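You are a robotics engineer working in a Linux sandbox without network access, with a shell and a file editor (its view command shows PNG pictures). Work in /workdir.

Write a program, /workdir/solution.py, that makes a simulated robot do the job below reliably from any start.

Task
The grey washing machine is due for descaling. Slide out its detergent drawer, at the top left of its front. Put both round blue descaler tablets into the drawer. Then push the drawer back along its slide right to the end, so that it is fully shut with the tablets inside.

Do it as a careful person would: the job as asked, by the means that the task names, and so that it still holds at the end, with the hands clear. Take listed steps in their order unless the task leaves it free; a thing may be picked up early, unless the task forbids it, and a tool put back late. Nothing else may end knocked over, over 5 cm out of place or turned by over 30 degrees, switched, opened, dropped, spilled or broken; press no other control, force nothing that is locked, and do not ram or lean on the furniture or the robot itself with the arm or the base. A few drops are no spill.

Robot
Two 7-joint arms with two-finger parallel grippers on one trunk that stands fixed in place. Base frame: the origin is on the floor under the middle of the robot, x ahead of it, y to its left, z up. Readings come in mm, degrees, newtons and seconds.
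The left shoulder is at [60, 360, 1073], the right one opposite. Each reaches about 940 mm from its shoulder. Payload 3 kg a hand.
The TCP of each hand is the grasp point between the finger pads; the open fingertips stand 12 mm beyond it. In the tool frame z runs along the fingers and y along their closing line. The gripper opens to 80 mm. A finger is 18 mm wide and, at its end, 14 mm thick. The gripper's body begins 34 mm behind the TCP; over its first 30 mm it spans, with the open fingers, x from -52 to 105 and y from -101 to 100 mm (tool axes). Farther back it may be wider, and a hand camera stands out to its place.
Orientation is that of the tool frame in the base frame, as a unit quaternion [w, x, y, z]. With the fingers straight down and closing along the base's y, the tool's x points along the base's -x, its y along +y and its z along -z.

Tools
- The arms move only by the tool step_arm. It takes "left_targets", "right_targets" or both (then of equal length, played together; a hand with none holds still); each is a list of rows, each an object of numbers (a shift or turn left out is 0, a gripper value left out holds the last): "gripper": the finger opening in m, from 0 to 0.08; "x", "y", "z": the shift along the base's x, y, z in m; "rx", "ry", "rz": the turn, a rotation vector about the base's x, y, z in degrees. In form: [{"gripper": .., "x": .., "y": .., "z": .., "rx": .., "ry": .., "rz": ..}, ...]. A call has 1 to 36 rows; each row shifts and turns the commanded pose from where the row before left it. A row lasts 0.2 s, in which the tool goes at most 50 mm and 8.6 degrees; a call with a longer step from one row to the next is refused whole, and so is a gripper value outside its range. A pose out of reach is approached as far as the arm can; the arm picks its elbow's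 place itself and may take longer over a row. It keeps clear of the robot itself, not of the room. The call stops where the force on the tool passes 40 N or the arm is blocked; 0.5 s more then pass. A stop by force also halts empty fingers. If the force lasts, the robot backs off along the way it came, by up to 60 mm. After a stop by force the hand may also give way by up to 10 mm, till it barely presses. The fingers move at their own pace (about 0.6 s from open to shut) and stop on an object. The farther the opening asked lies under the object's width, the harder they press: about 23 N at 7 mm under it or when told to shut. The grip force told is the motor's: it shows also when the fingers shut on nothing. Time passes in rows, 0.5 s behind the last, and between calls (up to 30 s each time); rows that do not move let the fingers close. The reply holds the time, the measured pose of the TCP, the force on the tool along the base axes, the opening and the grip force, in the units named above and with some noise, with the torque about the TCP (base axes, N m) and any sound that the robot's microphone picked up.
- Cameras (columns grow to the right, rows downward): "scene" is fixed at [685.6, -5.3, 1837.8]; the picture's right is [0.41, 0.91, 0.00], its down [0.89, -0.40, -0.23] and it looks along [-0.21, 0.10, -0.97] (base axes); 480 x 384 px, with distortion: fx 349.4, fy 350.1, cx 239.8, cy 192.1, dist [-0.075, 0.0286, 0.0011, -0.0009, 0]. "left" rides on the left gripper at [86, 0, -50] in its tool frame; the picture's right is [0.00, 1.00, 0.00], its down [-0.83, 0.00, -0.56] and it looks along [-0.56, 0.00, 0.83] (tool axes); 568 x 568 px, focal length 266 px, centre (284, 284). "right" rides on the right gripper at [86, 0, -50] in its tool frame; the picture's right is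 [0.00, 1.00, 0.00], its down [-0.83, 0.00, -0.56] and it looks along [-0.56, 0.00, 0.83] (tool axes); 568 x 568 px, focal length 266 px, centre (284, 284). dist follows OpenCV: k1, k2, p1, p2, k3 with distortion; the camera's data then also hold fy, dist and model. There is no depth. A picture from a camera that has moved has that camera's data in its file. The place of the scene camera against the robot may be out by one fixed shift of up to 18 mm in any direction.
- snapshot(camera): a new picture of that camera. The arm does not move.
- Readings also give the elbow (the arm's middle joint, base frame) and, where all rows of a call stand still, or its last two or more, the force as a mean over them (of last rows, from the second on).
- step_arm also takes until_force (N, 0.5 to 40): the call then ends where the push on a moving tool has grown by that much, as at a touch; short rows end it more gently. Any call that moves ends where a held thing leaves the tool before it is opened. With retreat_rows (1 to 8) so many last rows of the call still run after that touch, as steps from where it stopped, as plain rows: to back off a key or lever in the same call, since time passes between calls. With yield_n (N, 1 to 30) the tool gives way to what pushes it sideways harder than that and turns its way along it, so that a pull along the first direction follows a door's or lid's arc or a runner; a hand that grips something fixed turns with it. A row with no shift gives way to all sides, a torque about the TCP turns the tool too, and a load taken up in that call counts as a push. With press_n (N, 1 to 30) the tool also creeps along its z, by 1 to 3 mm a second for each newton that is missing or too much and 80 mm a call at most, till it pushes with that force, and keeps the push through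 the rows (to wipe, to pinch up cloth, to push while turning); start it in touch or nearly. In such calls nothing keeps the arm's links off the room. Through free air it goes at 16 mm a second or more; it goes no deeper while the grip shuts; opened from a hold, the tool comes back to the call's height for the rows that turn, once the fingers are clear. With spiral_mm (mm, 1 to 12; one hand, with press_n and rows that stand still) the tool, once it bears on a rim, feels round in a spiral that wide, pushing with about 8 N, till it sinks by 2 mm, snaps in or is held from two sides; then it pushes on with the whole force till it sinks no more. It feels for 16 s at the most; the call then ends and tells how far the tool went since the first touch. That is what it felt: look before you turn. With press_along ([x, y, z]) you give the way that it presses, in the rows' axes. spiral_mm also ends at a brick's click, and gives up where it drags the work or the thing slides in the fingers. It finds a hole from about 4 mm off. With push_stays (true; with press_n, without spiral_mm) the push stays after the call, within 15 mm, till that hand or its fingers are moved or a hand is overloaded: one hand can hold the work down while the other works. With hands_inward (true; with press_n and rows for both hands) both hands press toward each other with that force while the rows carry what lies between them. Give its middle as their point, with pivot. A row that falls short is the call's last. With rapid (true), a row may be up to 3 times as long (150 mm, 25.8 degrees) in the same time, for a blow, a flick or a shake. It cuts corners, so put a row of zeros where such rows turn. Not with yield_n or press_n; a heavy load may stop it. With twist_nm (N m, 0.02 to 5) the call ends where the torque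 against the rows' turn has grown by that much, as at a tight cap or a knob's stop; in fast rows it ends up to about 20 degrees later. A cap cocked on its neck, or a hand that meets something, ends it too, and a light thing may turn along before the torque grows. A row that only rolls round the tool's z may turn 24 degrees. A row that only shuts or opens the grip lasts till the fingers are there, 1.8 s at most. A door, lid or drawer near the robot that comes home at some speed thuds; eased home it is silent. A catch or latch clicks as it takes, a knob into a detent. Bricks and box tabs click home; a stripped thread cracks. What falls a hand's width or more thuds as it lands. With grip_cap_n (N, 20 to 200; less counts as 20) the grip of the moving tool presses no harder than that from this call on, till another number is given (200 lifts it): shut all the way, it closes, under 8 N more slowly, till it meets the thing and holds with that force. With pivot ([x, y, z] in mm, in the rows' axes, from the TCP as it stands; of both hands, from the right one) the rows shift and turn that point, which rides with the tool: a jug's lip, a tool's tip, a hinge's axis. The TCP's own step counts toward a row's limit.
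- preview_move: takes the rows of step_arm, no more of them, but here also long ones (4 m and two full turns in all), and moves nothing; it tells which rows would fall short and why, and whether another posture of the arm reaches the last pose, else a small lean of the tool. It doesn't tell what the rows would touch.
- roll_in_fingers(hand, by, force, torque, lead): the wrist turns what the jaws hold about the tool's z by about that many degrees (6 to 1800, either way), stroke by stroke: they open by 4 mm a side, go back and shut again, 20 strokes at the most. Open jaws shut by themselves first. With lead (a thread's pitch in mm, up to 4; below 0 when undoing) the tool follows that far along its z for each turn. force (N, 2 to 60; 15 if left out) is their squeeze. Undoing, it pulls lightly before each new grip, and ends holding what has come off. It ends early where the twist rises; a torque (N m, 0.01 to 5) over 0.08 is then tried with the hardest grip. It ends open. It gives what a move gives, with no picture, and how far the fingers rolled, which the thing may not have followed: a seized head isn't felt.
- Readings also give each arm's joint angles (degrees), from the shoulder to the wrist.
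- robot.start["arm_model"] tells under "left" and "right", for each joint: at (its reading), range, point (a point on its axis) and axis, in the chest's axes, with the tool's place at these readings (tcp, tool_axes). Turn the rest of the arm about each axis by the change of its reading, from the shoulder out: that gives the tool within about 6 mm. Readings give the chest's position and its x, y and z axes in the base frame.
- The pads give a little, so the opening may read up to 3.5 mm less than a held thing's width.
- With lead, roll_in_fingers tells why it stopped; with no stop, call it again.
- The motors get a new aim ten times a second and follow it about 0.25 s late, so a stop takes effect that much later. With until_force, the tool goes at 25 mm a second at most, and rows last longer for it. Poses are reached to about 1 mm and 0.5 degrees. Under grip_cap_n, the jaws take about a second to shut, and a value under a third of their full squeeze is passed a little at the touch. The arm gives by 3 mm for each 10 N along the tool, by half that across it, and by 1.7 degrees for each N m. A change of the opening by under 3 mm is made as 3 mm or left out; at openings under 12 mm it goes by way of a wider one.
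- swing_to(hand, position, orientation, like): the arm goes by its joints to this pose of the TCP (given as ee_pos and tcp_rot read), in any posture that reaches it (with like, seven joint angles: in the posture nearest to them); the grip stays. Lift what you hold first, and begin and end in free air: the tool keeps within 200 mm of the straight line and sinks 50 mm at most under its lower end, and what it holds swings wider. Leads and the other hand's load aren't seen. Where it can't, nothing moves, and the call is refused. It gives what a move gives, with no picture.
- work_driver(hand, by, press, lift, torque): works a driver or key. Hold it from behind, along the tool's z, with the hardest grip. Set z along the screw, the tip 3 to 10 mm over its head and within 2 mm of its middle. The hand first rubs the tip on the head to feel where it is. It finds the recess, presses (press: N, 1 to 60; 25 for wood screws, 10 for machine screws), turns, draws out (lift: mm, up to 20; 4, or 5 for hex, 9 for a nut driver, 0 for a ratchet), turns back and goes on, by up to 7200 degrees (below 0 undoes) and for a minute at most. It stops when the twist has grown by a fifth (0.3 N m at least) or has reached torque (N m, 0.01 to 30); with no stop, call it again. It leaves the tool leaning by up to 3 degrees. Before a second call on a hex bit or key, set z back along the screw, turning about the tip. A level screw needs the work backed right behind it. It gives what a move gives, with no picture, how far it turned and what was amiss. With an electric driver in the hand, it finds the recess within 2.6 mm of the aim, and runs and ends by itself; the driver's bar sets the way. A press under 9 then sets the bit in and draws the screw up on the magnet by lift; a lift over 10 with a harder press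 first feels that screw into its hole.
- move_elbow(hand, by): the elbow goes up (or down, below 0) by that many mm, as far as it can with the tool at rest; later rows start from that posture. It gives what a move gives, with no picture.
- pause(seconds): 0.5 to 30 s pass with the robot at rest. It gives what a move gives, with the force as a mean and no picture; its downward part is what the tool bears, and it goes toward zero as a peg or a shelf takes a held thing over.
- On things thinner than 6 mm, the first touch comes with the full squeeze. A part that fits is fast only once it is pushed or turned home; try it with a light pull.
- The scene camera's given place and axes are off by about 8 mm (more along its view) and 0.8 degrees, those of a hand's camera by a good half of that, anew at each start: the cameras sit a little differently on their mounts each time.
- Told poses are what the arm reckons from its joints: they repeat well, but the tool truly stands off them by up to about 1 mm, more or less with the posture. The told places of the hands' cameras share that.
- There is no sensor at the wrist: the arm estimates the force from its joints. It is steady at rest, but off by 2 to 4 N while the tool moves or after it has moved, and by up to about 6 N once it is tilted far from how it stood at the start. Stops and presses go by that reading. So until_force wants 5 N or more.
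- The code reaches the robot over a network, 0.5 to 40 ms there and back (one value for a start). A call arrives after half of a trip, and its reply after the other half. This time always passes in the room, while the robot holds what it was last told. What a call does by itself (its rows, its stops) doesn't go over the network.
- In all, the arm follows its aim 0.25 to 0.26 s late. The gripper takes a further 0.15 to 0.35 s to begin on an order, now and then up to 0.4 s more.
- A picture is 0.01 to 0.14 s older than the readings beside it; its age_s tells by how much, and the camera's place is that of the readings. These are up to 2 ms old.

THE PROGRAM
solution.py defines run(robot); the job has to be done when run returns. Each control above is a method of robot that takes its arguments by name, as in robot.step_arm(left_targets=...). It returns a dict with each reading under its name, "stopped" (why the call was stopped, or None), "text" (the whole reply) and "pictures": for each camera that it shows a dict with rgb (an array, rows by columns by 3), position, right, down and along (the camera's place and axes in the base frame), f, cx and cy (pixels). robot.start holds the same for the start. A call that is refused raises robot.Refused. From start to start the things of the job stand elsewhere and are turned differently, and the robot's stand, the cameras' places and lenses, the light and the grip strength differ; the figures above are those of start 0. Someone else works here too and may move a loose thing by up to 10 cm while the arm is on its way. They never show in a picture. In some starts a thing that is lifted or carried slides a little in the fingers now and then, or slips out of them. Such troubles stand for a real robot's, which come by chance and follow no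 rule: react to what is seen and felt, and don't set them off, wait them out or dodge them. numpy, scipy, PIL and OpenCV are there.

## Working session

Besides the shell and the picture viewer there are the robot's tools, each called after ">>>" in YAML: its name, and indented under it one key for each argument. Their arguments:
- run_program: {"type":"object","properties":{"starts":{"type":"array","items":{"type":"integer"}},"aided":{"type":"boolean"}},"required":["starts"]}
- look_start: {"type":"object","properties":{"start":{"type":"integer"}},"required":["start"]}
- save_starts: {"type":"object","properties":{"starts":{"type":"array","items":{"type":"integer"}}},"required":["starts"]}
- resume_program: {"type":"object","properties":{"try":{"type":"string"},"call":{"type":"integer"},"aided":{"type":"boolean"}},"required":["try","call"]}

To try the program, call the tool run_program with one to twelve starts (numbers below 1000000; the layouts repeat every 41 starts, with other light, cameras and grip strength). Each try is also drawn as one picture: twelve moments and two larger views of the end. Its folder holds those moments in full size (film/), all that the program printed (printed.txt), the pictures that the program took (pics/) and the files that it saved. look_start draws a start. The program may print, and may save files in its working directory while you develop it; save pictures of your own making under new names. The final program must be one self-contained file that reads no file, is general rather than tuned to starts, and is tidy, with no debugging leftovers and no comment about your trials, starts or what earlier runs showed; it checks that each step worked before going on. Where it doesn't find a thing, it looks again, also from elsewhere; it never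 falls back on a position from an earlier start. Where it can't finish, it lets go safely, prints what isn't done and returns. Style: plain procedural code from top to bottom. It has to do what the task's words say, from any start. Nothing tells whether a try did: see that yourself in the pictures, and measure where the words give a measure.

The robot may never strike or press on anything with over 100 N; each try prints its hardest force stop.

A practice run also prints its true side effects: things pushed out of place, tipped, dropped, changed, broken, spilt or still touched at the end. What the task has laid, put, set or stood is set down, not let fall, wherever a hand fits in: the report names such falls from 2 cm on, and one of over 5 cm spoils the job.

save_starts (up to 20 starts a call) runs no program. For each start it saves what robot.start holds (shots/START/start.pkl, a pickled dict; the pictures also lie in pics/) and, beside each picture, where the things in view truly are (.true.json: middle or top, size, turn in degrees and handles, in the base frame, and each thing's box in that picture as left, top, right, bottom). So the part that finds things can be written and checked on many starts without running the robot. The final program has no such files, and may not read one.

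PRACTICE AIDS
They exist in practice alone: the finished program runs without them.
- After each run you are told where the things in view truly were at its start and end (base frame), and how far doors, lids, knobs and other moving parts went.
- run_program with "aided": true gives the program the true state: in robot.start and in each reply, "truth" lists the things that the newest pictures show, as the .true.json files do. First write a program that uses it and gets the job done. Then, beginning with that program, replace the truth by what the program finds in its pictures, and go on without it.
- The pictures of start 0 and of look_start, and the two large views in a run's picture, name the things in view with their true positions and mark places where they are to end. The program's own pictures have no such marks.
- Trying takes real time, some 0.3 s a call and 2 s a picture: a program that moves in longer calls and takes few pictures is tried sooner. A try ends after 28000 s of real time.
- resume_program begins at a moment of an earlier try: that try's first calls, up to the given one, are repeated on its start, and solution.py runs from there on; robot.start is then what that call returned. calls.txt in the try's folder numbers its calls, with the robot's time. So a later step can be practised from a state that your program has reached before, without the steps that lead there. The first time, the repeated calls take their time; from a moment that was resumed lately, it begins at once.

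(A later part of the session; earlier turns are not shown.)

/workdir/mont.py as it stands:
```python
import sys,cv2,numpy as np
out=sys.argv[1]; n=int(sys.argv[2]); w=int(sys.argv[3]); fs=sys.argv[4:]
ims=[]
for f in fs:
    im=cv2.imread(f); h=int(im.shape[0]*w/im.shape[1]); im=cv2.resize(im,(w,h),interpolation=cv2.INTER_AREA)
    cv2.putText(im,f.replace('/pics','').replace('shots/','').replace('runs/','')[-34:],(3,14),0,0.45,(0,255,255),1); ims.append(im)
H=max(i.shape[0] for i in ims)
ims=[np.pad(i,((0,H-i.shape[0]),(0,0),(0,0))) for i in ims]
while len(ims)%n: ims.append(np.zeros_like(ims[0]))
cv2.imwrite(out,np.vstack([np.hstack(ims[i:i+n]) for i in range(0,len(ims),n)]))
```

View /workdir/v/a.png

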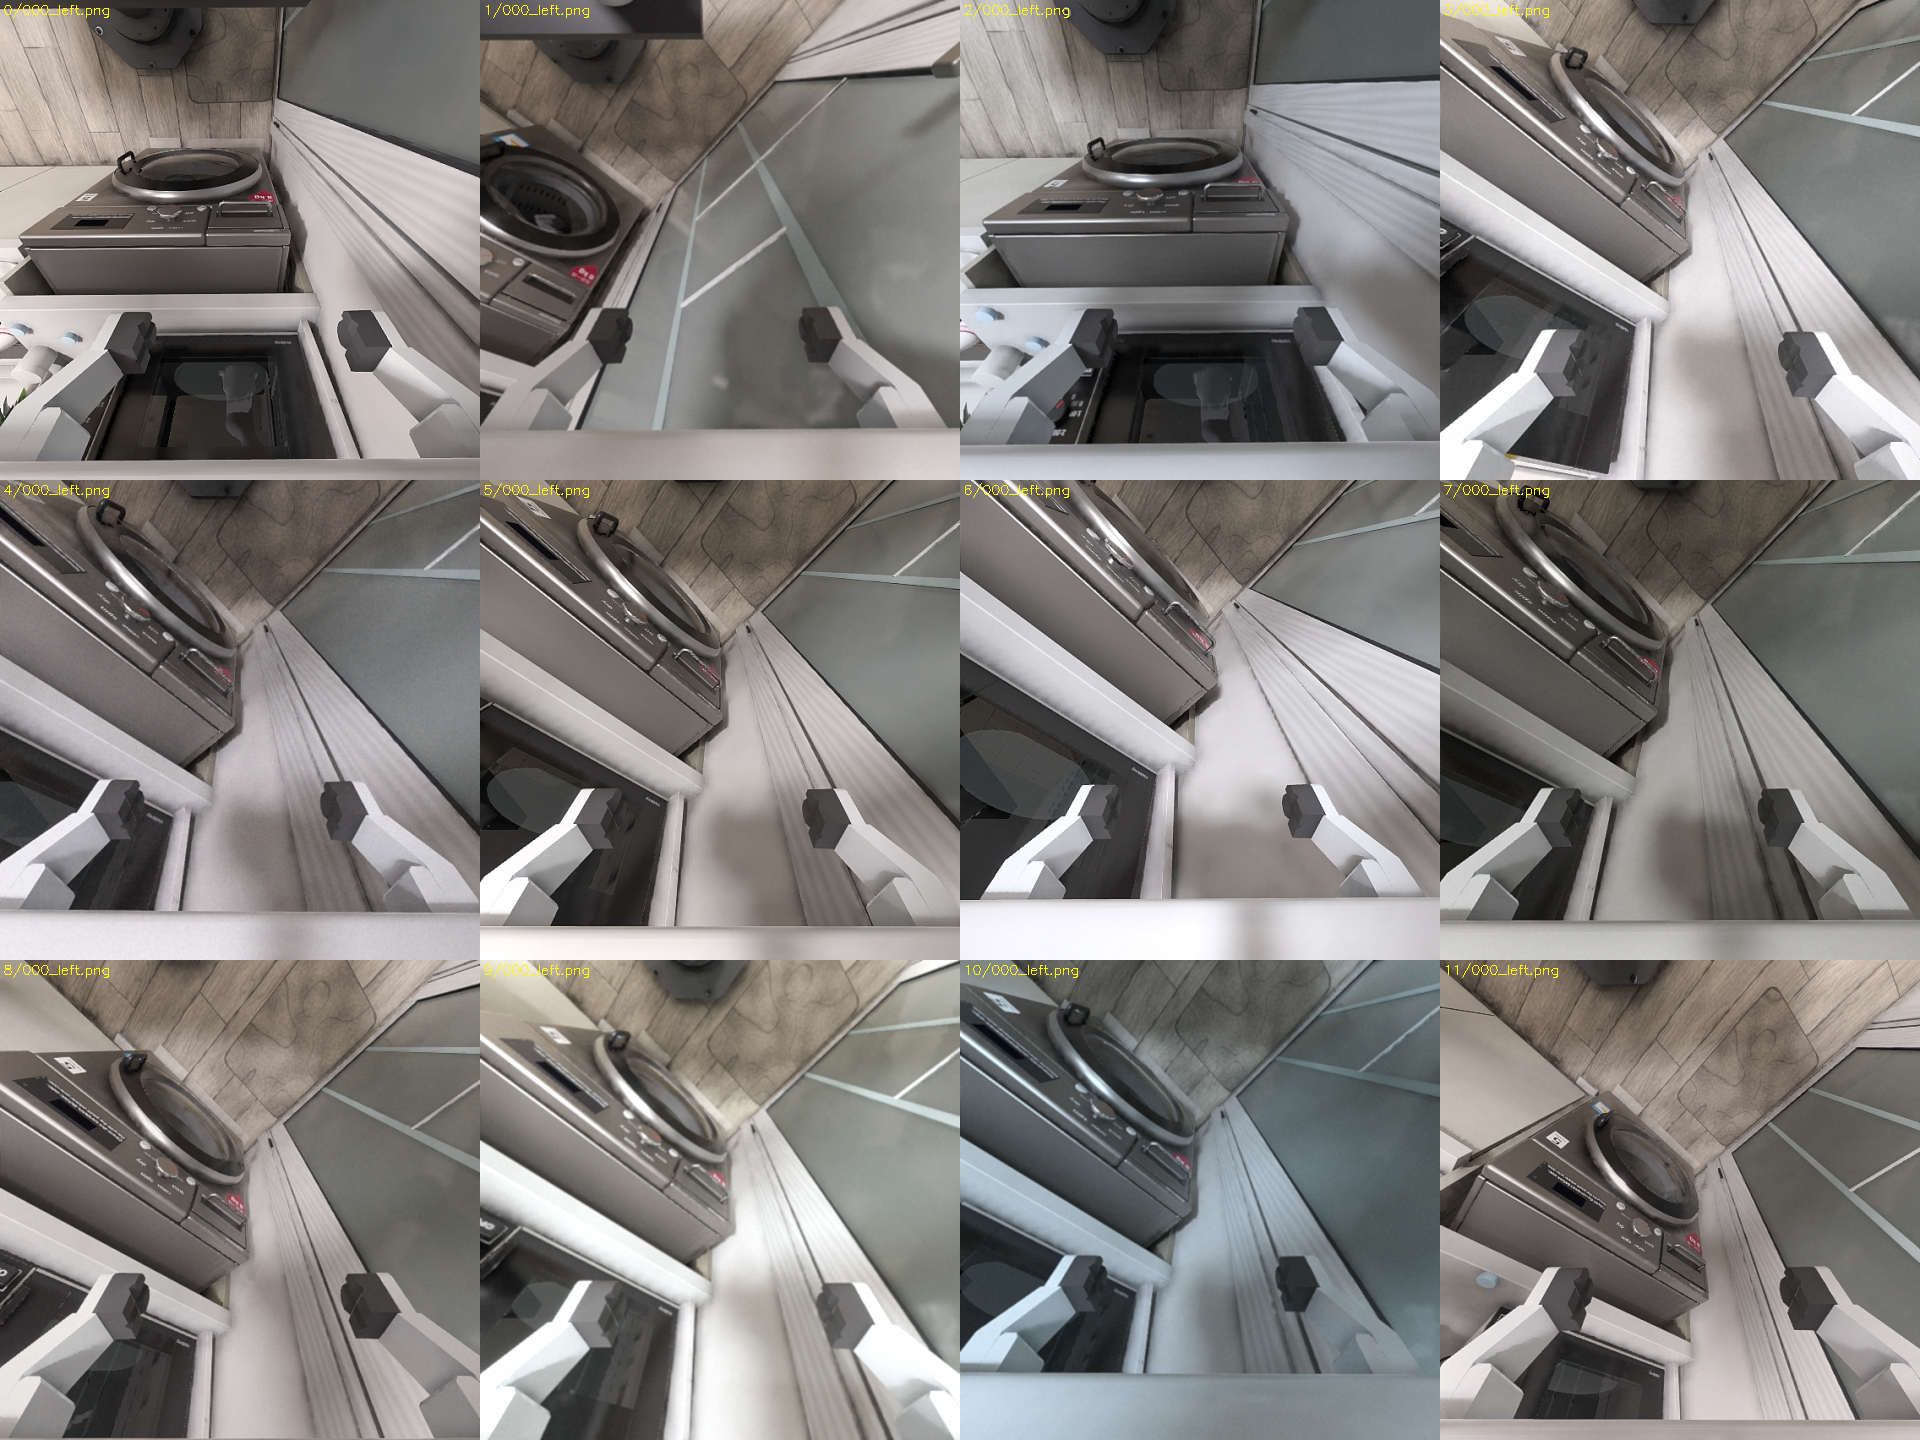

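View /workdir/v/b.png

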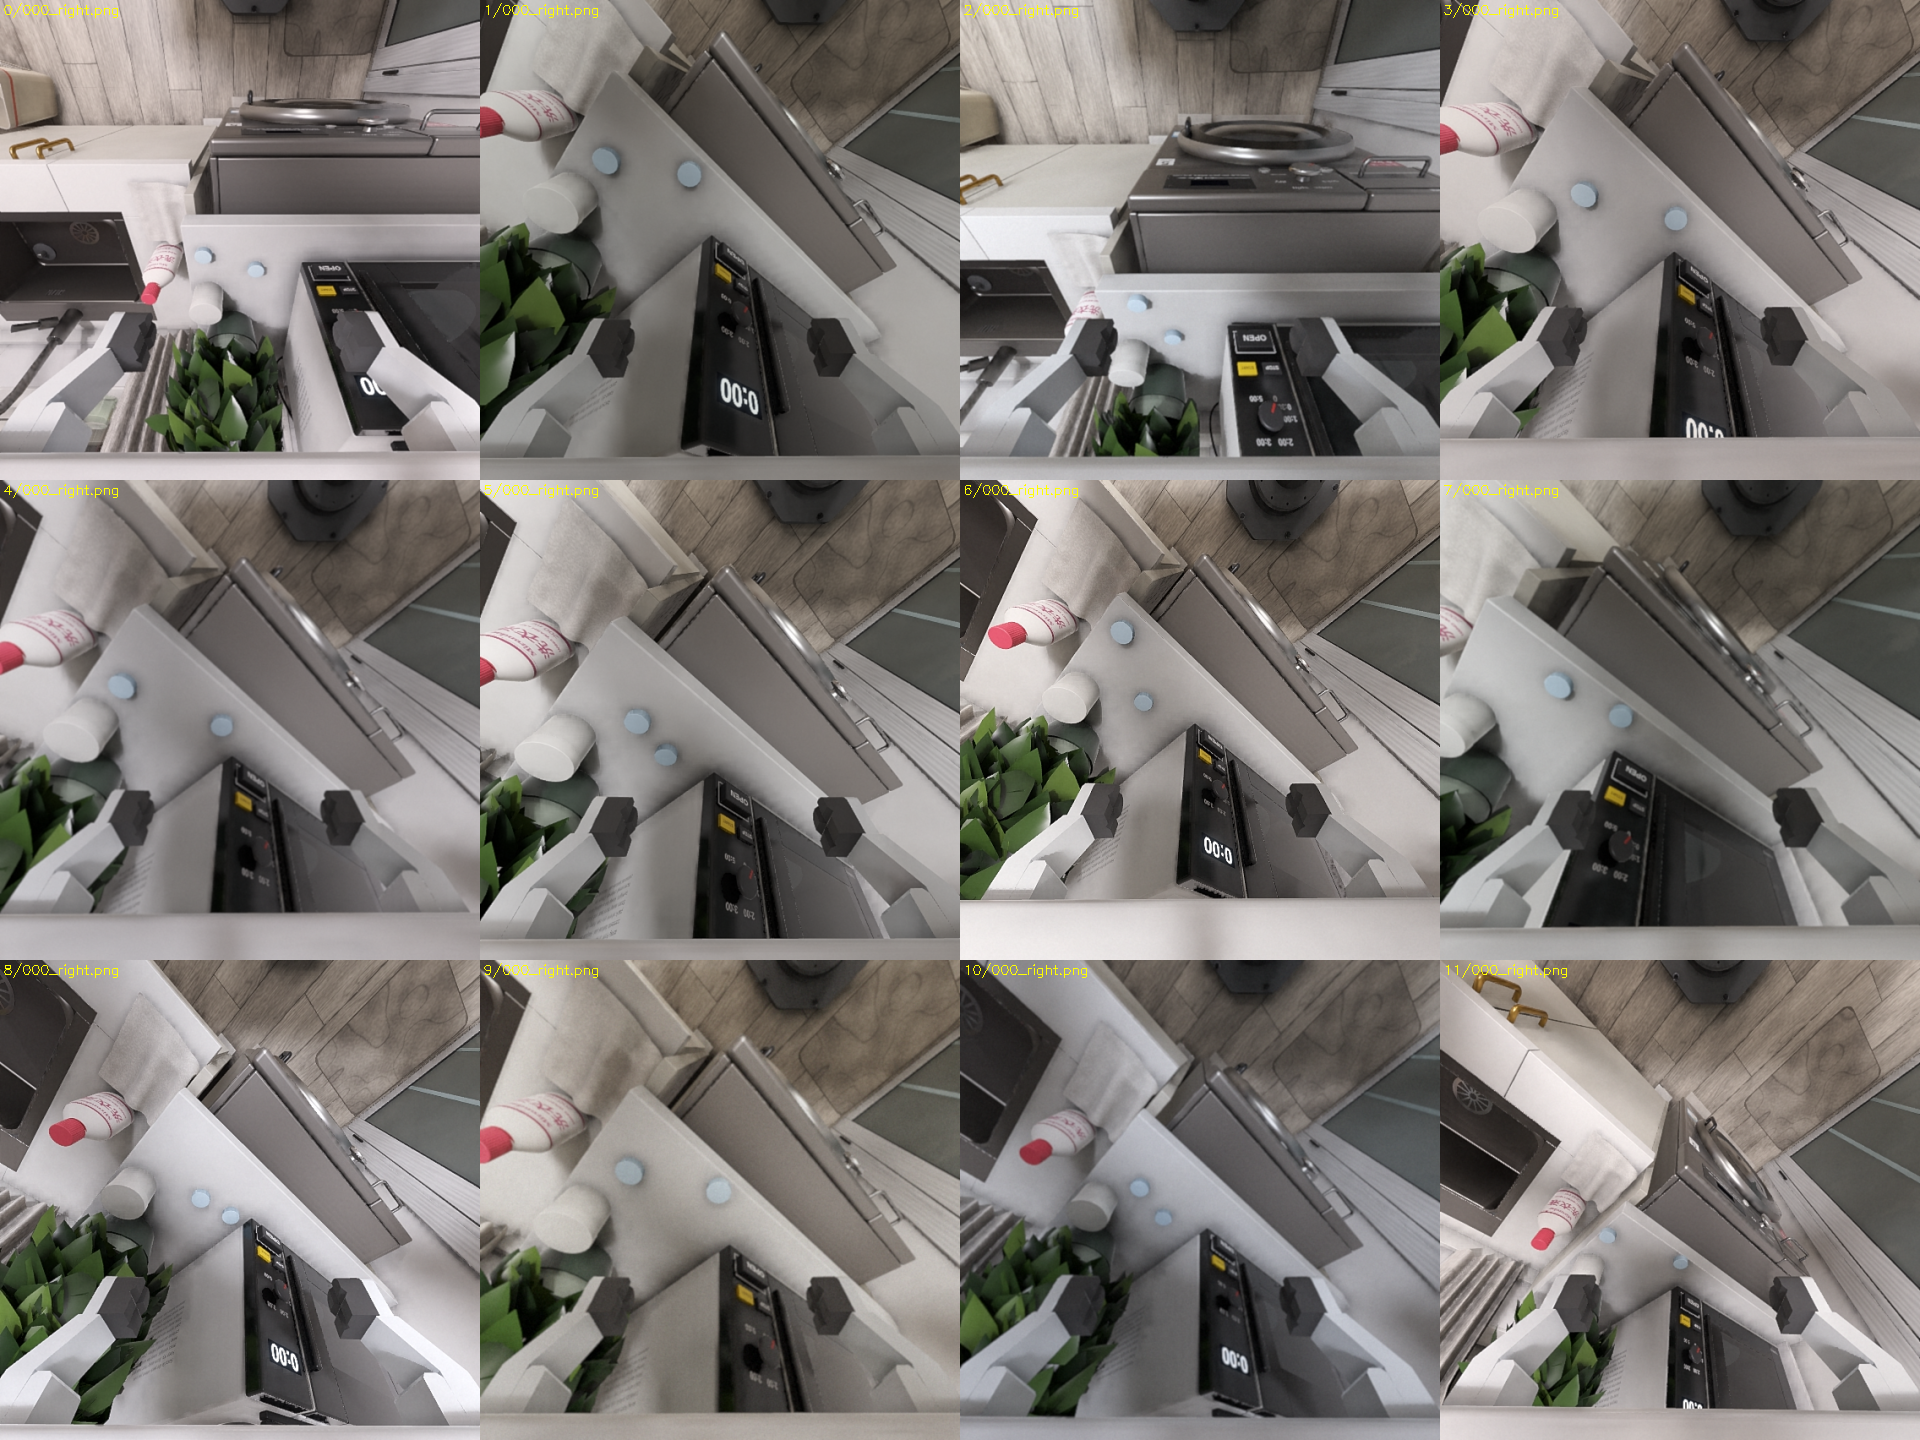

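View /workdir/v/c.png

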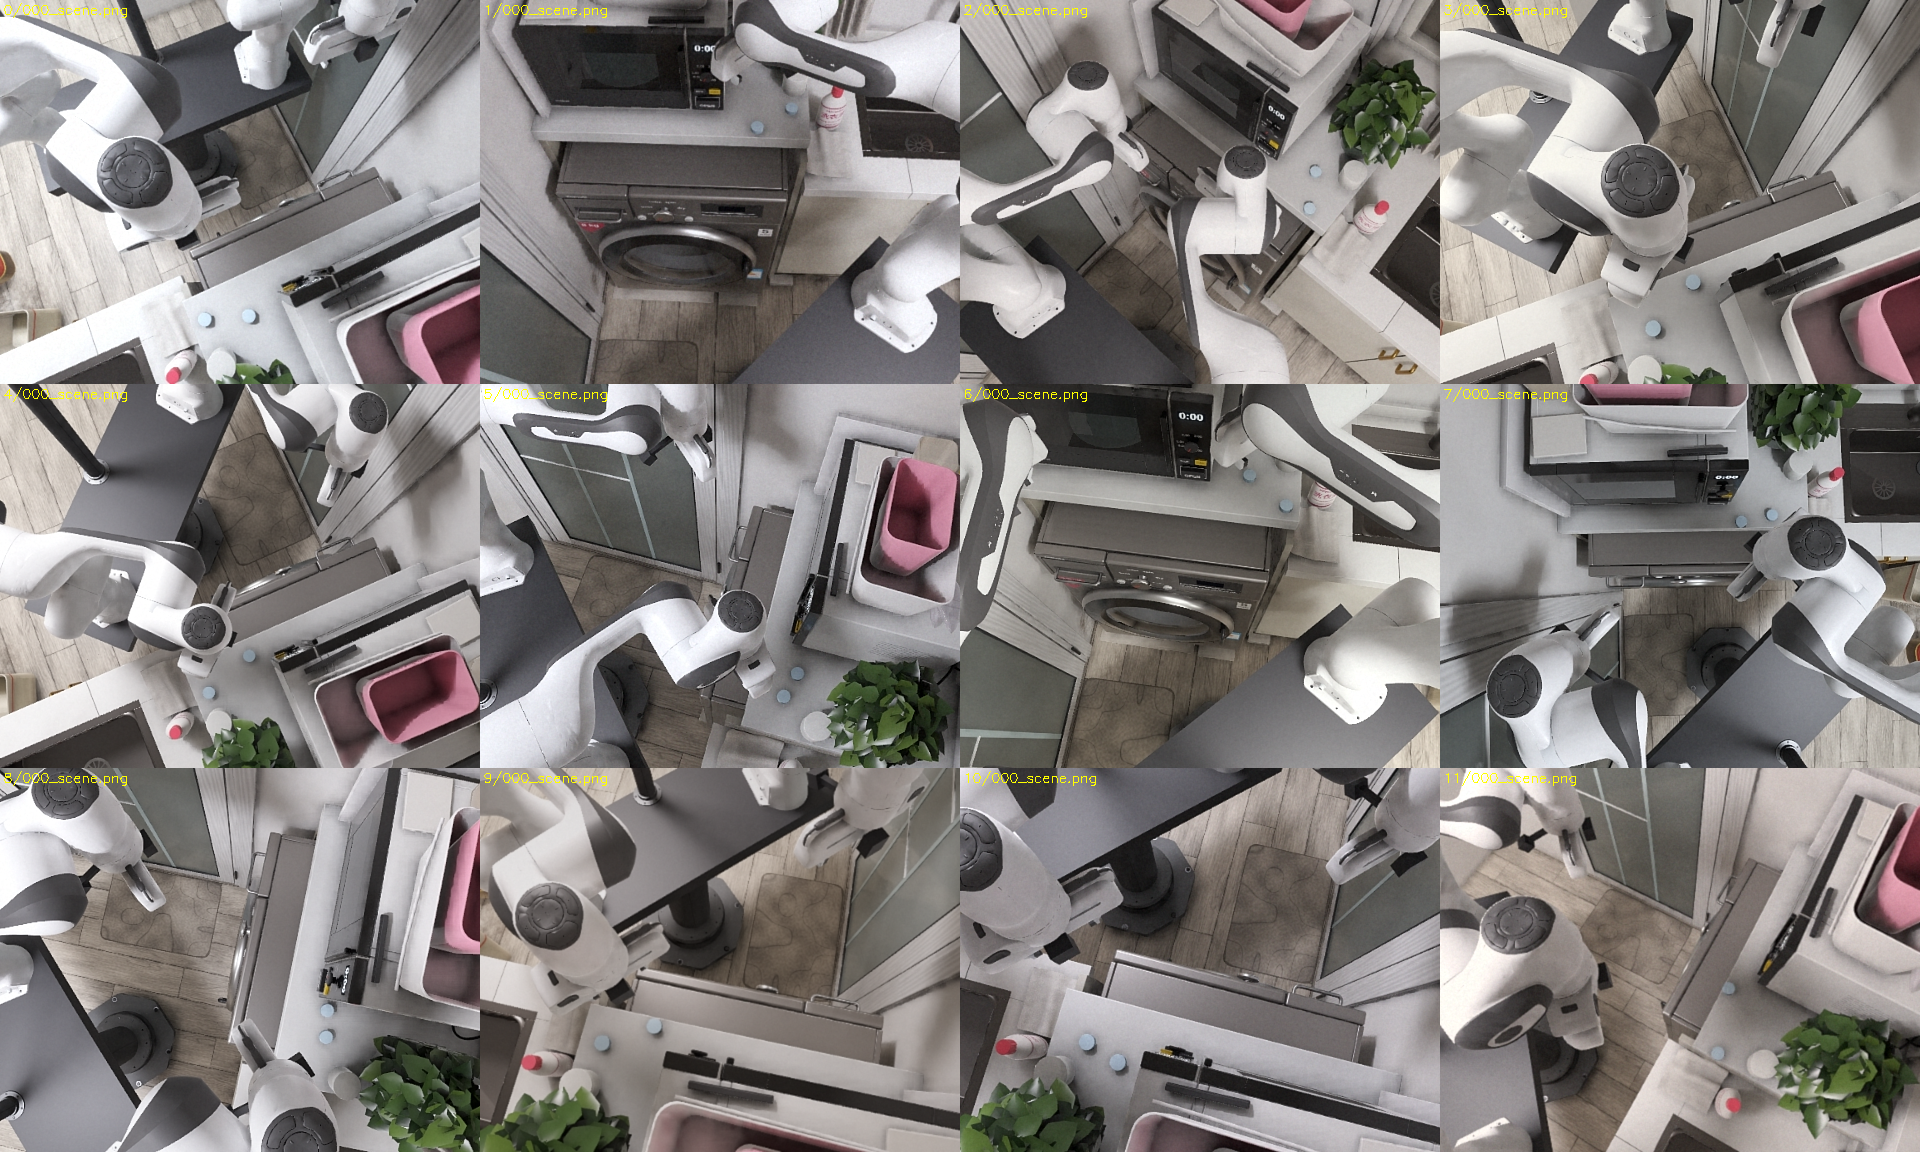

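>>> save_starts:
  starts: [30,31,32,33,34,35,36,37,38,39,40]

```text
shots/30: start.pkl, pics/000_scene.true.json, pics/000_right.true.json, pics/000_left.true.json
shots/31: start.pkl, pics/000_scene.true.json, pics/000_right.true.json, pics/000_left.true.json
shots/32: start.pkl, pics/000_scene.true.json, pics/000_right.true.json, pics/000_left.true.json
shots/33: start.pkl, pics/000_scene.true.json, pics/000_right.true.json, pics/000_left.true.json
shots/34: start.pkl, pics/000_scene.true.json, pics/000_right.true.json, pics/000_left.true.json
shots/35: start.pkl, pics/000_scene.true.json, pics/000_right.true.json, pics/000_left.true.json
shots/36: start.pkl, pics/000_scene.true.json, pics/000_right.true.json, pics/000_left.true.json
shots/37: start.pkl, pics/000_scene.true.json, pics/000_right.true.json, pics/000_left.true.json
shots/38: start.pkl, pics/000_scene.true.json, pics/000_right.true.json, pics/000_left.true.json
shots/39: start.pkl, pics/000_scene.true.json, pics/000_right.true.json, pics/000_left.true.json
shots/40: start.pkl, pics/000_scene.true.json, pics/000_right.true.json, pics/000_left.true.json
```

```bash
cd /workdir; cat > summ2.py <<'E'
import json,glob,pickle,sys,os,numpy as np
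np.set_printoptions(suppress=True,precision=0)
allth={}
for s in range(41):
    if not os.path.exists(f'shots/{s}'): continue
    th=[]
    for c in ['left','right','scene']:
        for t in json.load(open(f'shots/{s}/pics/000_{c}.true.json'))['things']:
            if t['centre'] not in [a['centre'] for a in th]: th.append(t)
    dr=[t for t in th if t['name']=='detergent drawer'][0]
    u=-np.array(dr['axis']); u/=np.linalg.norm(u); v=np.cross([0,0,1],u); H=np.array(dr['handles'][0])*[1,1,0]
    R=np.array([u,v,[0,0,1]])
    W=lambda p:R@(np.array(p)-H)
    d=pickle.load(open(f'shots/{s}/start.pkl','rb'))
    print(s,'yaw',round(np.degrees(np.arctan2(u[1],u[0]))),'base',W([0,0,0])[:2],'Lsh',W([60,360,0])[:2],'Rsh',W([60,-360,0])[:2],'tabs',[W(t['centre'])[:2] for t in th if t['name']=='descaler tablet'],'L',W(d['left_ee_pos']),'R',W(d['right_ee_pos']))
    for t in th: allth.setdefault(t['name'],[]).append((W(t['centre']),t.get('size'),t.get('foot_top_z')))
for n,l in allth.items():
    P=np.array([a[0] for a in l]); print(n,len(l),P.min(0),P.max(0),l[0][1],l[0][2])
E
python3 summ2.py
```

```text
0 yaw 0 base [-512. -380.] Lsh [-452.  -20.] Rsh [-452. -740.] tabs [array([ 254., -412.]), array([ 219., -511.])] L [-150.  -10. 1220.] R [  44. -440. 1248.]
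1 yaw -45 base [-462. -530.] Lsh [-674. -233.] Rsh [-165. -742.] tabs [array([ 185., -412.]), array([ 247., -501.])] L [-599.   66. 1182.] R [ 151. -389. 1218.]
2 yaw 0 base [-512. -380.] Lsh [-452.  -20.] Rsh [-452. -740.] tabs [array([ 277., -427.]), array([ 180., -478.])] L [ -90.  -71. 1188.] R [ -27. -372. 1162.]
3 yaw -45 base [-462. -480.] Lsh [-674. -183.] Rsh [-165. -692.] tabs [array([ 191., -362.]), array([ 250., -472.])] L [-117.  -85. 1259.] R [ 143. -407. 1194.]
4 yaw -45 base [-412. -480.] Lsh [-624. -183.] Rsh [-115. -692.] tabs [array([ 202., -375.]), array([ 247., -508.])] L [-107.  -33. 1192.] R [ 114. -429. 1178.]
5 yaw -45 base [-462. -530.] Lsh [-674. -233.] Rsh [-165. -742.] tabs [array([ 260., -395.]), array([ 240., -457.])] L [-103.  -53. 1242.] R [ 107. -436. 1160.]
6 yaw -45 base [-412. -480.] Lsh [-624. -183.] Rsh [-115. -692.] tabs [array([ 264., -421.]), array([ 192., -513.])] L [ -10.   -2. 1226.] R [ 118. -427. 1254.]
7 yaw -45 base [-462. -430.] Lsh [-675. -133.] Rsh [-165. -642.] tabs [array([ 175., -355.]), array([ 192., -441.])] L [-114.   10. 1202.] R [  52. -358. 1183.]
8 yaw -45 base [-462. -730.] Lsh [-674. -433.] Rsh [-165. -943.] tabs [array([ 257., -354.]), array([ 267., -417.])] L [-193. -163. 1186.] R [ 126. -464. 1245.]
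9 yaw -45 base [-412. -530.] Lsh [-624. -233.] Rsh [-115. -742.] tabs [array([ 177., -401.]), array([ 233., -496.])] L [-150. -121. 1230.] R [ 132. -443. 1162.]
10 yaw -45 base [-412. -680.] Lsh [-624. -383.] Rsh [-115. -892.] tabs [array([ 275., -401.]), array([ 253., -472.])] L [-147.  -59. 1223.] R [ 103. -481. 1253.]
11 yaw -45 base [-462. -830.] Lsh [-675. -533.] Rsh [ -165. -1042.] tabs [array([ 171., -376.]), array([ 221., -535.])] L [-273. -317. 1174.] R [ -42. -588. 1245.]
12 yaw -45 base [-412. -530.] Lsh [-624. -233.] Rsh [-115. -742.] tabs [array([ 225., -424.]), array([ 254., -504.])] L [-156.  -38. 1154.] R [ 209. -452. 1206.]
13 yaw -45 base [-412. -480.] Lsh [-624. -183.] Rsh [-115. -692.] tabs [array([ 214., -422.]), array([ 251., -520.])] L [ -43.  -59. 1243.] R [ 268. -382. 1227.]
14 yaw -45 base [-462. -630.] Lsh [-674. -333.] Rsh [-165. -842.] tabs [array([ 240., -380.]), array([ 255., -488.])] L [-146.  -84. 1175.] R [  29. -435. 1180.]
15 yaw -45 base [-462. -480.] Lsh [-674. -183.] Rsh [-165. -692.] tabs [array([ 180., -350.]), array([ 183., -426.])] L [-257. -213. 1165.] R [ 113. -431. 1158.]
16 yaw -45 base [-412. -680.] Lsh [-624. -383.] Rsh [-115. -892.] tabs [array([ 264., -411.]), array([ 208., -499.])] L [-178. -155. 1185.] R [ 222. -420. 1228.]
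17 yaw -45 base [-462. -480.] Lsh [-674. -183.] Rsh [-165. -692.] tabs [array([ 221., -427.]), array([ 256., -492.])] L [-156.   -9. 1207.] R [ 170. -363. 1206.]
18 yaw -45 base [-462. -430.] Lsh [-675. -133.] Rsh [-165. -642.] tabs [array([ 227., -428.]), array([ 190., -511.])] L [-119.  -12. 1259.] R [ 216. -382. 1178.]
19 yaw -45 base [-412. -580.] Lsh [-624. -283.] Rsh [-115. -792.] tabs [array([ 190., -390.]), array([ 187., -504.])] L [-173. -123. 1236.] R [ 255. -388. 1158.]
20 yaw -45 base [-512. -781.] Lsh [-724. -484.] Rsh [-215. -993.] tabs [array([ 206., -385.]), array([ 181., -533.])] L [-357. -290. 1193.] R [  96. -528. 1213.]
21 yaw -45 base [-462. -830.] Lsh [-675. -533.] Rsh [ -165. -1042.] tabs [array([ 187., -412.]), array([ 245., -450.])] L [-336. -180. 1155.] R [  25. -604. 1182.]
22 yaw -45 base [-462. -530.] Lsh [-674. -233.] Rsh [-165. -742.] tabs [array([ 194., -378.]), array([ 208., -516.])] L [-188.  -55. 1216.] R [ 144. -393. 1230.]
23 yaw -45 base [-412. -680.] Lsh [-624. -383.] Rsh [-115. -892.] tabs [array([ 197., -381.]), array([ 202., -493.])] L [-181. -133. 1170.] R [  59. -454. 1202.]
24 yaw -45 base [-412. -680.] Lsh [-624. -383.] Rsh [-115. -892.] tabs [array([ 211., -362.]), array([ 175., -465.])] L [-230. -123. 1204.] R [ 231. -421. 1247.]
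25 yaw -45 base [-462. -530.] Lsh [-674. -233.] Rsh [-165. -742.] tabs [array([ 265., -392.]), array([ 183., -506.])] L [-131.  -56. 1250.] R [ 234. -453. 1258.]
26 yaw -45 base [-462. -530.] Lsh [-674. -233.] Rsh [-165. -742.] tabs [array([ 264., -351.]), array([ 228., -531.])] L [-599.   66. 1156.] R [ 209. -410. 1243.]
27 yaw -45 base [-462. -830.] Lsh [-675. -533.] Rsh [ -165. -1042.] tabs [array([ 233., -447.]), array([ 242., -519.])] L [-270. -180. 1213.] R [  40. -527. 1195.]
28 yaw -45 base [-462. -480.] Lsh [-674. -183.] Rsh [-165. -692.] tabs [array([ 208., -403.]), array([ 199., -494.])] L [-204.  -69. 1182.] R [  86. -428. 1248.]
29 yaw -45 base [-561. -430.] Lsh [-774. -133.] Rsh [-264. -642.] tabs [array([ 192., -406.]), array([ 269., -438.])] L [-305. -213. 1170.] R [ 120. -419. 1203.]
30 yaw -45 base [-412. -480.] Lsh [-624. -183.] Rsh [-115. -692.] tabs [array([ 216., -366.]), array([ 194., -514.])] L [ -53.  -27. 1260.] R [ 210. -313. 1227.]
31 yaw -45 base [-412. -780.] Lsh [-624. -483.] Rsh [-115. -992.] tabs [array([ 262., -444.]), array([ 201., -489.])] L [-263. -221. 1258.] R [ 124. -444. 1182.]
32 yaw 0 base [-462. -430.] Lsh [-402.  -70.] Rsh [-402. -790.] tabs [array([ 185., -414.]), array([ 183., -523.])] L [ -71.   12. 1204.] R [  24. -424. 1190.]
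33 yaw -45 base [-462. -730.] Lsh [-674. -433.] Rsh [-165. -943.] tabs [array([ 236., -348.]), array([ 225., -516.])] L [-297. -160. 1171.] R [ 136. -430. 1207.]
34 yaw -45 base [-412. -530.] Lsh [-624. -233.] Rsh [-115. -742.] tabs [array([ 206., -385.]), array([ 284., -428.])] L [ -76.  -62. 1154.] R [  93. -419. 1216.]
35 yaw -45 base [-512. -781.] Lsh [-724. -484.] Rsh [-215. -993.] tabs [array([ 194., -410.]), array([ 179., -525.])] L [-350. -211. 1158.] R [ -26. -604. 1205.]
36 yaw -45 base [-412. -430.] Lsh [-624. -133.] Rsh [-115. -642.] tabs [array([ 197., -399.]), array([ 281., -416.])] L [ -44.   -7. 1242.] R [ 119. -327. 1170.]
37 yaw -45 base [-412. -480.] Lsh [-624. -183.] Rsh [-115. -692.] tabs [array([ 203., -380.]), array([ 252., -433.])] L [ -71.  -69. 1259.] R [ 175. -353. 1183.]
38 yaw -45 base [-412. -480.] Lsh [-624. -183.] Rsh [-115. -692.] tabs [array([ 255., -438.]), array([ 244., -511.])] L [-198. -221. 1181.] R [ 211. -357. 1236.]
39 yaw -45 base [-412. -680.] Lsh [-624. -383.] Rsh [-115. -892.] tabs [array([ 288., -400.]), array([ 246., -462.])] L [-167. -197. 1185.] R [ 189. -427. 1164.]
40 yaw -45 base [-412. -480.] Lsh [-624. -183.] Rsh [-115. -692.] tabs [array([ 181., -382.]), array([ 255., -423.])] L [-207. -214. 1181.] R [ 110. -392. 1252.]
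detergent drawer 41 [ 91.  -1. 763.] [ 92.   1. 763.] None None
descaler tablet 82 [ 171. -535.  966.] [ 288. -348.  966.] [32.0, 32.0, 13.0] [960.0, 973.0]
microwave time dial 41 [ 218. -288. 1108.] [ 220. -287. 1108.] None None
microwave start button 41 [ 227. -307. 1048.] [ 228. -305. 1048.] None None
bag clip jaw 38 [ 265. -226. 1232.] [ 267. -226. 1232.] None None
bag clip 36 [ 266. -226. 1225.] [ 267. -224. 1225.] [120.0, 12.0, 7.0] [1222.0, 1229.0]
microwave stop button 40 [ 227. -270. 1048.] [ 228. -269. 1048.] None None
microwave door release button 40 [ 223. -288. 1005.] [ 224. -287. 1005.] None None
air freshener pot 40 [ 322. -511.  990.] [ 324. -510.  990.] [64.0, 64.0, 60.0] [960.0, 1020.0]
microwave door 36 [ 238.  -68. 1098.] [ 239.  -67. 1098.] None None
white storage tub 33 [ 372. -162. 1289.] [ 373. -161. 1289.] [285.0, 171.0, 135.0] [1222.0, 1357.0]
pothos plant 37 [ 428. -492. 1116.] [ 429. -491. 1116.] [221.0, 220.0, 311.0] [960.0, 1271.0]
washroom door 4 [-525.  176.  998.] [-525.  177.  998.] None None
washroom door handle 1 [-854.  180. 1055.] [-854.  180. 1055.] None None
laundry soap bottle 29 [ 303. -623.  916.] [ 304. -622.  916.] [72.0, 52.0, 165.0] [834.0, 999.0]
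tub lid 9 [ 308.   52. 1226.] [ 308.   52. 1226.] [110.0, 85.0, 8.0] [1222.0, 1230.0]
washing machine programme dial 7 [  17. -178.  792.] [  18. -177.  792.] None None
washing machine start button 1 [  33. -240.  742.] [  33. -240.  742.] None None
pink strainer tub 23 [ 373. -125. 1302.] [ 375. -124. 1302.] [185.0, 115.0, 152.0] [1226.0, 1378.0]
dish rag 25 [ 200. -604.  843.] [ 202. -602.  843.] None None
plastic chopping board 3 [ 332.  140. 1108.] [ 334.  140. 1108.] [16.0, 270.0, 295.0] [960.0, 1255.0]
wad of plastic bags 7 [ 483. -248. 1257.] [ 484. -247. 1257.] None None
microwave cord 2 [ 612. -302. 1094.] [ 612. -302. 1094.] None None
washing machine power button 1 [  33. -110.  742.] [  33. -110.  742.] None None
```

```bash
mkdir -p /workdir/dev; cd /workdir; cat > dev/base.py <<'E'
import numpy as np, cv2, pickle
from scipy.spatial.transform import Rotation as Rot
np.set_printoptions(suppress=True,precision=1,linewidth=160)
UP=np.array([0,0,1.])
def unit(a): a=np.array(a,float); return a/np.linalg.norm(a)
def qmat(q): return Rot.from_quat([q[1],q[2],q[3],q[0]]).as_matrix()
def matq(R): q=Rot.from_matrix(R).as_quat(); return [float(q[3]),float(q[0]),float(q[1]),float(q[2])]
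def frame(z,x):
    z=unit(z); x=np.array(x,float); x=unit(x-z*(x@z)); return np.column_stack([x,np.cross(z,x),z])
class Bot:
    def __init__(s,robot):
        s.r=robot; s.s=robot.start; s.n=0; s.log=[]
    def pose(s,h): return np.array(s.s[h+'_ee_pos'],float),qmat(s.s[h+'_tcp_rot'])
    def took(s,r,tag=''):
        s.s=r; s.log.append({k:v for k,v in r.items() if k not in('pictures',)}); return r
    def show(s,h,tag=''):
        r=s.s; print(tag,h,'t',r['time_s'],'p',r[h+'_ee_pos'],'F',r[h+'_contact_force'],'gap',r[h+'_finger_gap'],r[h+'_grip_force'],'q',r[h+'_joint angles'],'stop',r['stopped'])
    def rows(s,h,p,R,step=30,turn=7,grip=None):
        p0,R0=s.pose(h); d=np.array(p)-p0; w=Rot.from_matrix(R@R0.T).as_rotvec(degrees=True)
        n=max(1,int(np.ceil(max(np.linalg.norm(d)/step,np.linalg.norm(w)/turn))))
        row=dict(zip(['x','y','z','rx','ry','rz'],map(float,[*(d/n/1000),*(w/n)])))
        if grip is not None: row['gripper']=grip/1000
        return [row]*n
    def move(s,h,p,R=None,step=30,turn=7,grip=None,**kw):
        if R is None: R=s.pose(h)[1]
        rows=s.rows(h,p,R,step,turn,grip)
        for i in range(0,len(rows),36):
            r=s.took(s.r.step_arm(**{h+'_targets':rows[i:i+36]},**kw))
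            if r['stopped']: break
        s.show(h,'move'); return r
    def grip(s,h,g,**kw):
        r=s.took(s.r.step_arm(**{h+'_targets':[{'gripper':g/1000}]},**kw)); s.show(h,'grip'); return r
    def snap(s,c,name=None):
        r=s.r.snapshot(camera=c); p=r['pictures'][c]
        if name:
            p=dict(p); 
            for h in('left','right'): p[h+'_pose']=s.pose(h)
            pickle.dump(p,open(name+'.pkl','wb'))
        return p
def washer_truth(st):
    dr=[t for t in st['truth'] if t['name']=='detergent drawer'][0] if isinstance(st['truth'],list) else [t for t in st['truth']['things'] if t['name']=='detergent drawer'][0]
    u=-unit(dr['axis']); return np.array(dr['handles'][0])*[1,1,0],np.column_stack([u,np.cross(UP,u),UP])
E
cat > dev/e1.py <<'E'
def run(robot):
    b=Bot(robot)
    print(type(robot.start['truth']), str(robot.start['truth'])[:300])
    O,A=washer_truth(robot.start); W=lambda *p:O+A@np.array(p,float)
    D=frame([0,0,-1],[-1,0,0])
    r=b.move('left',W(-120,-20,1000),A@D)
    print(r.keys(), list(r['pictures'].keys())); print(r['text'])
    b.snap('left','a1')
    b.move('left',W(-100,-20,900),A@D); b.snap('left','a2')
    b.move('left',W(-100,-150,900),A@D); b.snap('left','a3')
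    b.move('right',W(100,-480,1150),A@D); b.snap('right','a4')
    b.move('right',W(100,-480,1060),A@D); b.snap('right','a5')
    b.move('right',W(0,-550,1100),A@frame([0,0,-1],[0,-1,0])); b.snap('right','a6')
    b.move('left',W(-100,-150,1000),A@D)
    b.move('left',W(-50,-200,1000),A@D)
    b.move('right',W(-50,-480,1080),A@frame([0,0.5,-1],[0,-1,0])); b.snap('right','a7')
    b.snap('scene','a8')
    pickle.dump(b.log,open('log.pkl','wb'))
E
cat dev/base.py dev/e1.py > solution.py
```

```text
(no output)
```

>>> run_program:
  starts: [0]
  aided: true

```text
start 0: the program ran to its end; ended at 14 s after 17 calls; force stops 0; side effects: none; picture: runs/005_start0/film.png
truly, at the start (base frame, mm): detergent drawer middle [604.0, 380.0, 763.0], slid to 0.0 (shut 0.0, open 164.0); descaler tablet middle [766.0, -32.0, 966.0], turned 114.0 degrees; descaler tablet middle [731.0, -131.0, 966.0], turned 135.0 degrees; microwave time dial middle [731.0, 92.0, 1108.0], turned to 0.0 degrees (shut 0.0, open 300.0); microwave start button middle [740.0, 74.0, 1048.0], slid to -0.0 (shut 0.0, open 3.0); bag clip jaw middle [778.0, 154.0, 1232.0], turned to -0.0 degrees (shut 0.0, open 120.0); bag clip middle [778.0, 155.0, 1225.0], turned -88.0 degrees; microwave stop button middle [740.0, 110.0, 1048.0], slid to -0.0 (shut 0.0, open 3.0); microwave door release button middle [736.0, 92.0, 1005.0], slid to -0.0 (shut 0.0, open 10.0); air freshener pot middle [835.0, -130.0, 990.0], turned -90.0 degrees; microwave door middle [751.0, 312.0, 1098.0], turned to 0.0 degrees (shut 0.0, open 88.0); white storage tub middle [885.0, 218.0, 1289.0], turned -92.0 degrees; pothos plant middle [940.0, -112.0, 1116.0], turned -90.0 degrees
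truly, at the end (base frame, mm): detergent drawer middle [604.0, 380.0, 763.0], slid to 0.0 (shut 0.0, open 164.0); descaler tablet middle [766.0, -32.0, 966.0], turned 114.0 degrees; descaler tablet middle [731.0, -131.0, 966.0], turned 135.0 degrees; washing machine programme dial middle [530.0, 202.0, 792.0], turned to 0.0 degrees (shut 0.0, open 250.0); washing machine start button middle [545.0, 140.0, 742.0], slid to -0.0 (shut 0.0, open 3.0); washing machine power button middle [545.0, 270.0, 742.0], slid to -0.0 (shut 0.0, open 3.0); microwave door release button middle [736.0, 92.0, 1005.0], slid to -0.0 (shut 0.0, open 10.0); microwave stop button middle [740.0, 110.0, 1048.0], slid to -0.0 (shut 0.0, open 3.0); microwave start button middle [740.0, 74.0, 1048.0], slid to -0.0 (shut 0.0, open 3.0); microwave time dial middle [731.0, 92.0, 1108.0], turned to 0.0 degrees (shut 0.0, open 300.0); microwave door middle [751.0, 312.0, 1098.0], turned to 0.0 degrees (shut 0.0, open 88.0); dish rag middle [712.0, -223.0, 843.0], its own corners [[680.0, -190.0, 837.0], [637.0, -299.0, 838.0], [784.0, -293.0, 837.0], [788.0, -168.0, 838.0]], 75% lying open; air freshener pot middle [835.0, -130.0, 990.0], turned -90.0 degrees; bag clip middle [778.0, 155.0, 1225.0], turned -88.0 degrees; bag clip jaw middle [778.0, 154.0, 1232.0], turned to -0.0 degrees (shut 0.0, open 120.0); laundry soap bottle middle [815.0, -242.0, 916.0], turned -81.0 degrees
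truly, parts that move: detergent drawer slides from 0 (shut) to 164 (open) mm: 0 at the start, 0 to 0 on the way, 0 at the end; microwave time dial turns from 0 (shut) to 300 (open) degrees: 0 at the start, 0 to 0 on the way, 0 at the end; microwave start button slides from 0 (shut) to 3 (open) mm: -0 at the start, -0 to -0 on the way, -0 at the end; bag clip jaw turns from 0 (shut) to 120 (open) degrees: -0 at the start, -0 to -0 on the way, -0 at the end; microwave stop button slides from 0 (shut) to 3 (open) mm: -0 at the start, -0 to -0 on the way, -0 at the end; microwave door release button slides from 0 (shut) to 10 (open) mm: -0 at the start, -0 to -0 on the way, -0 at the end; microwave door turns from 0 (shut) to 88 (open) degrees: 0 at the start, 0 to 0 on the way, 0 at the end; washing machine programme dial turns from 0 (shut) to 250 (open) degrees: 0 at the start, 0 to 0 on the way, 0 at the end
, 'shut_open': [0.0, 164.0]}, {'name': 'descaler tablet', 'centre': [766.0, -32.0, 966.0], 'size': [32.0, 32.0, 13.0], 'yaw': 114.0, 'tilt': 0, 'f
move left t 2.1 p [392.0, 359.9, 1000.3] F [2.5, 1.2, 1.6] gap 80.2 0.1 q [3.8, -33.9, -4.0, 162.3, -2.9, 51.7, 2.2] stop None
dict_keys(['stopped', 'text', 'time_s', 'left_ee_pos', 'left_tcp_rot', 'left_contact_force', 'left_torque', 'left_finger_gap', 'left_grip_force', 'left_joint angles', 'left_elbow', 'right_ee_pos', 'right_tcp_rot', 'right_contact_force', 'right_torque', 'right_finger_gap', 'right_grip_force', 'right_joint angles', 'right_elbow', "left joints allow a turn about the tool's z of", 'chest position', 'chest axes', 'truth', 'pictures']) []
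time_s: 2.1
left_ee_pos: [392.0, 359.9, 1000.3]
left_tcp_rot: [0.0, 0.0, 1.0, 0.0]
left_contact_force: [2.5, 1.2, 1.6]
left_torque: [-0.25, 0.19, -0.05]
left_finger_gap: 80.2
left_grip_force: 0.1
left_joint angles: [3.8, -33.9, -4.0, 162.3, -2.9, 51.7, 2.2]
left_elbow: [-48.0, 373.1, 1381.0]
right_ee_pos: [556.0, -60.2, 1247.8]
right_tcp_rot: [0.0, -0.001, 1.0, 0.0]
right_contact_force: [-0.6, -0.3, -0.3]
right_torque: [-0.01, 0.0, 0.05]
right_finger_gap: 80.2
right_grip_force: 0.1
right_joint angles: [27.2, 4.3, 4.1, 87.2, -0.3, 88.5, 31.3]
right_elbow: [151.0, -306.1, 1382.0]
left joints allow a turn about the tool's z of: [260.0, -170.0]
chest position: [-0.4, 0.0, 1073.1]
chest axes: [[1.0, 0.0, 0.0003], [0.0, 1.0, 0.0], [-0.0003, 0.0, 1.0]]
move left t 3.5 p [412.0, 359.4, 899.8] F [0.8, 1.3, 1.6] gap 80.2 0.1 q [4.3, -14.2, -4.7, 164.5, -2.3, 29.8, 1.7] stop None
move left t 5.0 p [411.9, 230.2, 899.7] F [0.2, 2.4, 2.0] gap 80.2 0.0 q [13.5, -10.4, 7.2, 160.5, 2.3, 30.0, 18.7] stop None
move right t 6.3 p [611.7, -100.6, 1149.4] F [-1.4, 0.3, -0.8] gap 80.2 0.1 q [23.6, 8.7, 1.7, 95.8, -0.2, 75.5, 25.2] stop None
move right t 7.4 p [612.2, -99.4, 1060.8] F [-0.9, 0.4, -0.4] gap 80.2 0.1 q [23.4, 11.3, 1.9, 105.5, -0.4, 63.3, 25.5] stop None
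move right t 10.6 p [512.3, -170.4, 1099.4] F [0.2, -0.6, -1.0] gap 80.2 0.0 q [21.4, -11.1, 1.2, 126.9, 0.5, 64.0, -67.4] stop None
move left t 11.9 p [412.1, 229.8, 1000.3] F [0.2, 1.4, 0.3] gap 80.2 0.1 q [14.1, -25.0, 6.4, 155.4, 3.5, 49.5, 17.6] stop None
move left t 13.0 p [461.5, 179.9, 1000.2] F [0.4, 2.4, 0.2] gap 80.2 0.1 q [14.7, -13.0, 9.5, 144.2, 2.7, 48.8, 22.1] stop None
move right t 14.3 p [461.5, -99.8, 1079.6] F [0.3, 0.3, -1.2] gap 80.2 0.0 q [28.9, -17.4, -2.2, 140.2, 30.9, 49.0, -82.3] stop None
```

```bash
cd /workdir; ls -R runs/005_start0 | head -60; cat runs/005_start0/calls.txt | cut -c1-200
```

```text
runs/005_start0:
a1.pkl
a2.pkl
a3.pkl
a4.pkl
a5.pkl
a6.pkl
a7.pkl
a8.pkl
calls.txt
film
film.png
log.pkl
pics
printed.txt
solution.py

runs/005_start0/film:
00_0s.png
01_0s.png
02_6s.png
03_6s.png
04_6s.png
05_12s.png
06_12s.png
07_14s.png
08_14s.png
09_14s.png
10_14s.png
11_14s.png

runs/005_start0/pics:
000_left.json
000_left.png
000_right.json
000_right.png
000_scene.json
000_scene.png
002_left.json
002_left.png
004_left.json
004_left.png
006_left.json
006_left.png
009_right.json
009_right.png
011_right.json
011_right.png
013_right.json
013_right.png
018_right.json
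018_right.png
019_scene.json
019_scene.png
1 2.1 s step_arm
2 2.1 s snapshot
3 3.5 s step_arm
4 3.5 s snapshot
5 5.0 s step_arm
6 5.0 s snapshot
7 6.3 s step_arm
8 6.3 s snapshot
9 7.4 s step_arm
10 7.4 s snapshot
11 10.6 s step_arm
12 10.6 s snapshot
13 11.9 s step_arm
14 13.0 s step_arm
15 14.3 s step_arm
16 14.3 s snapshot
17 14.3 s snapshot
```

View /workdir/runs/005_start0/film.png

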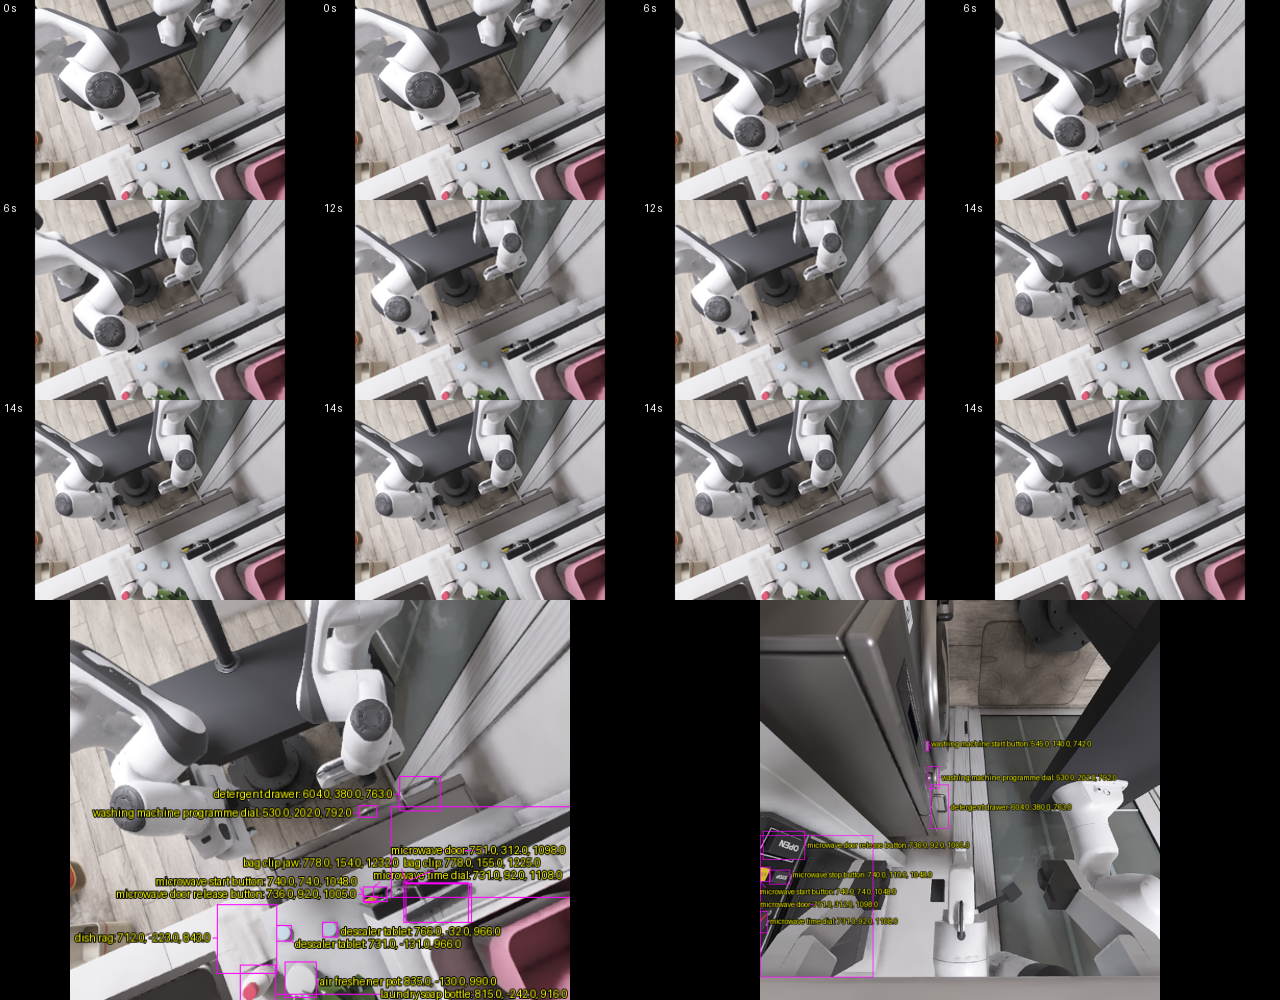

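```bash
cd /workdir; P=runs/005_start0/pics; python3 mont.py v/a.png 3 640 $P/002_left.png $P/004_left.png $P/006_left.png $P/011_right.png $P/013_right.png $P/018_right.png
```

```text
(no output)
```

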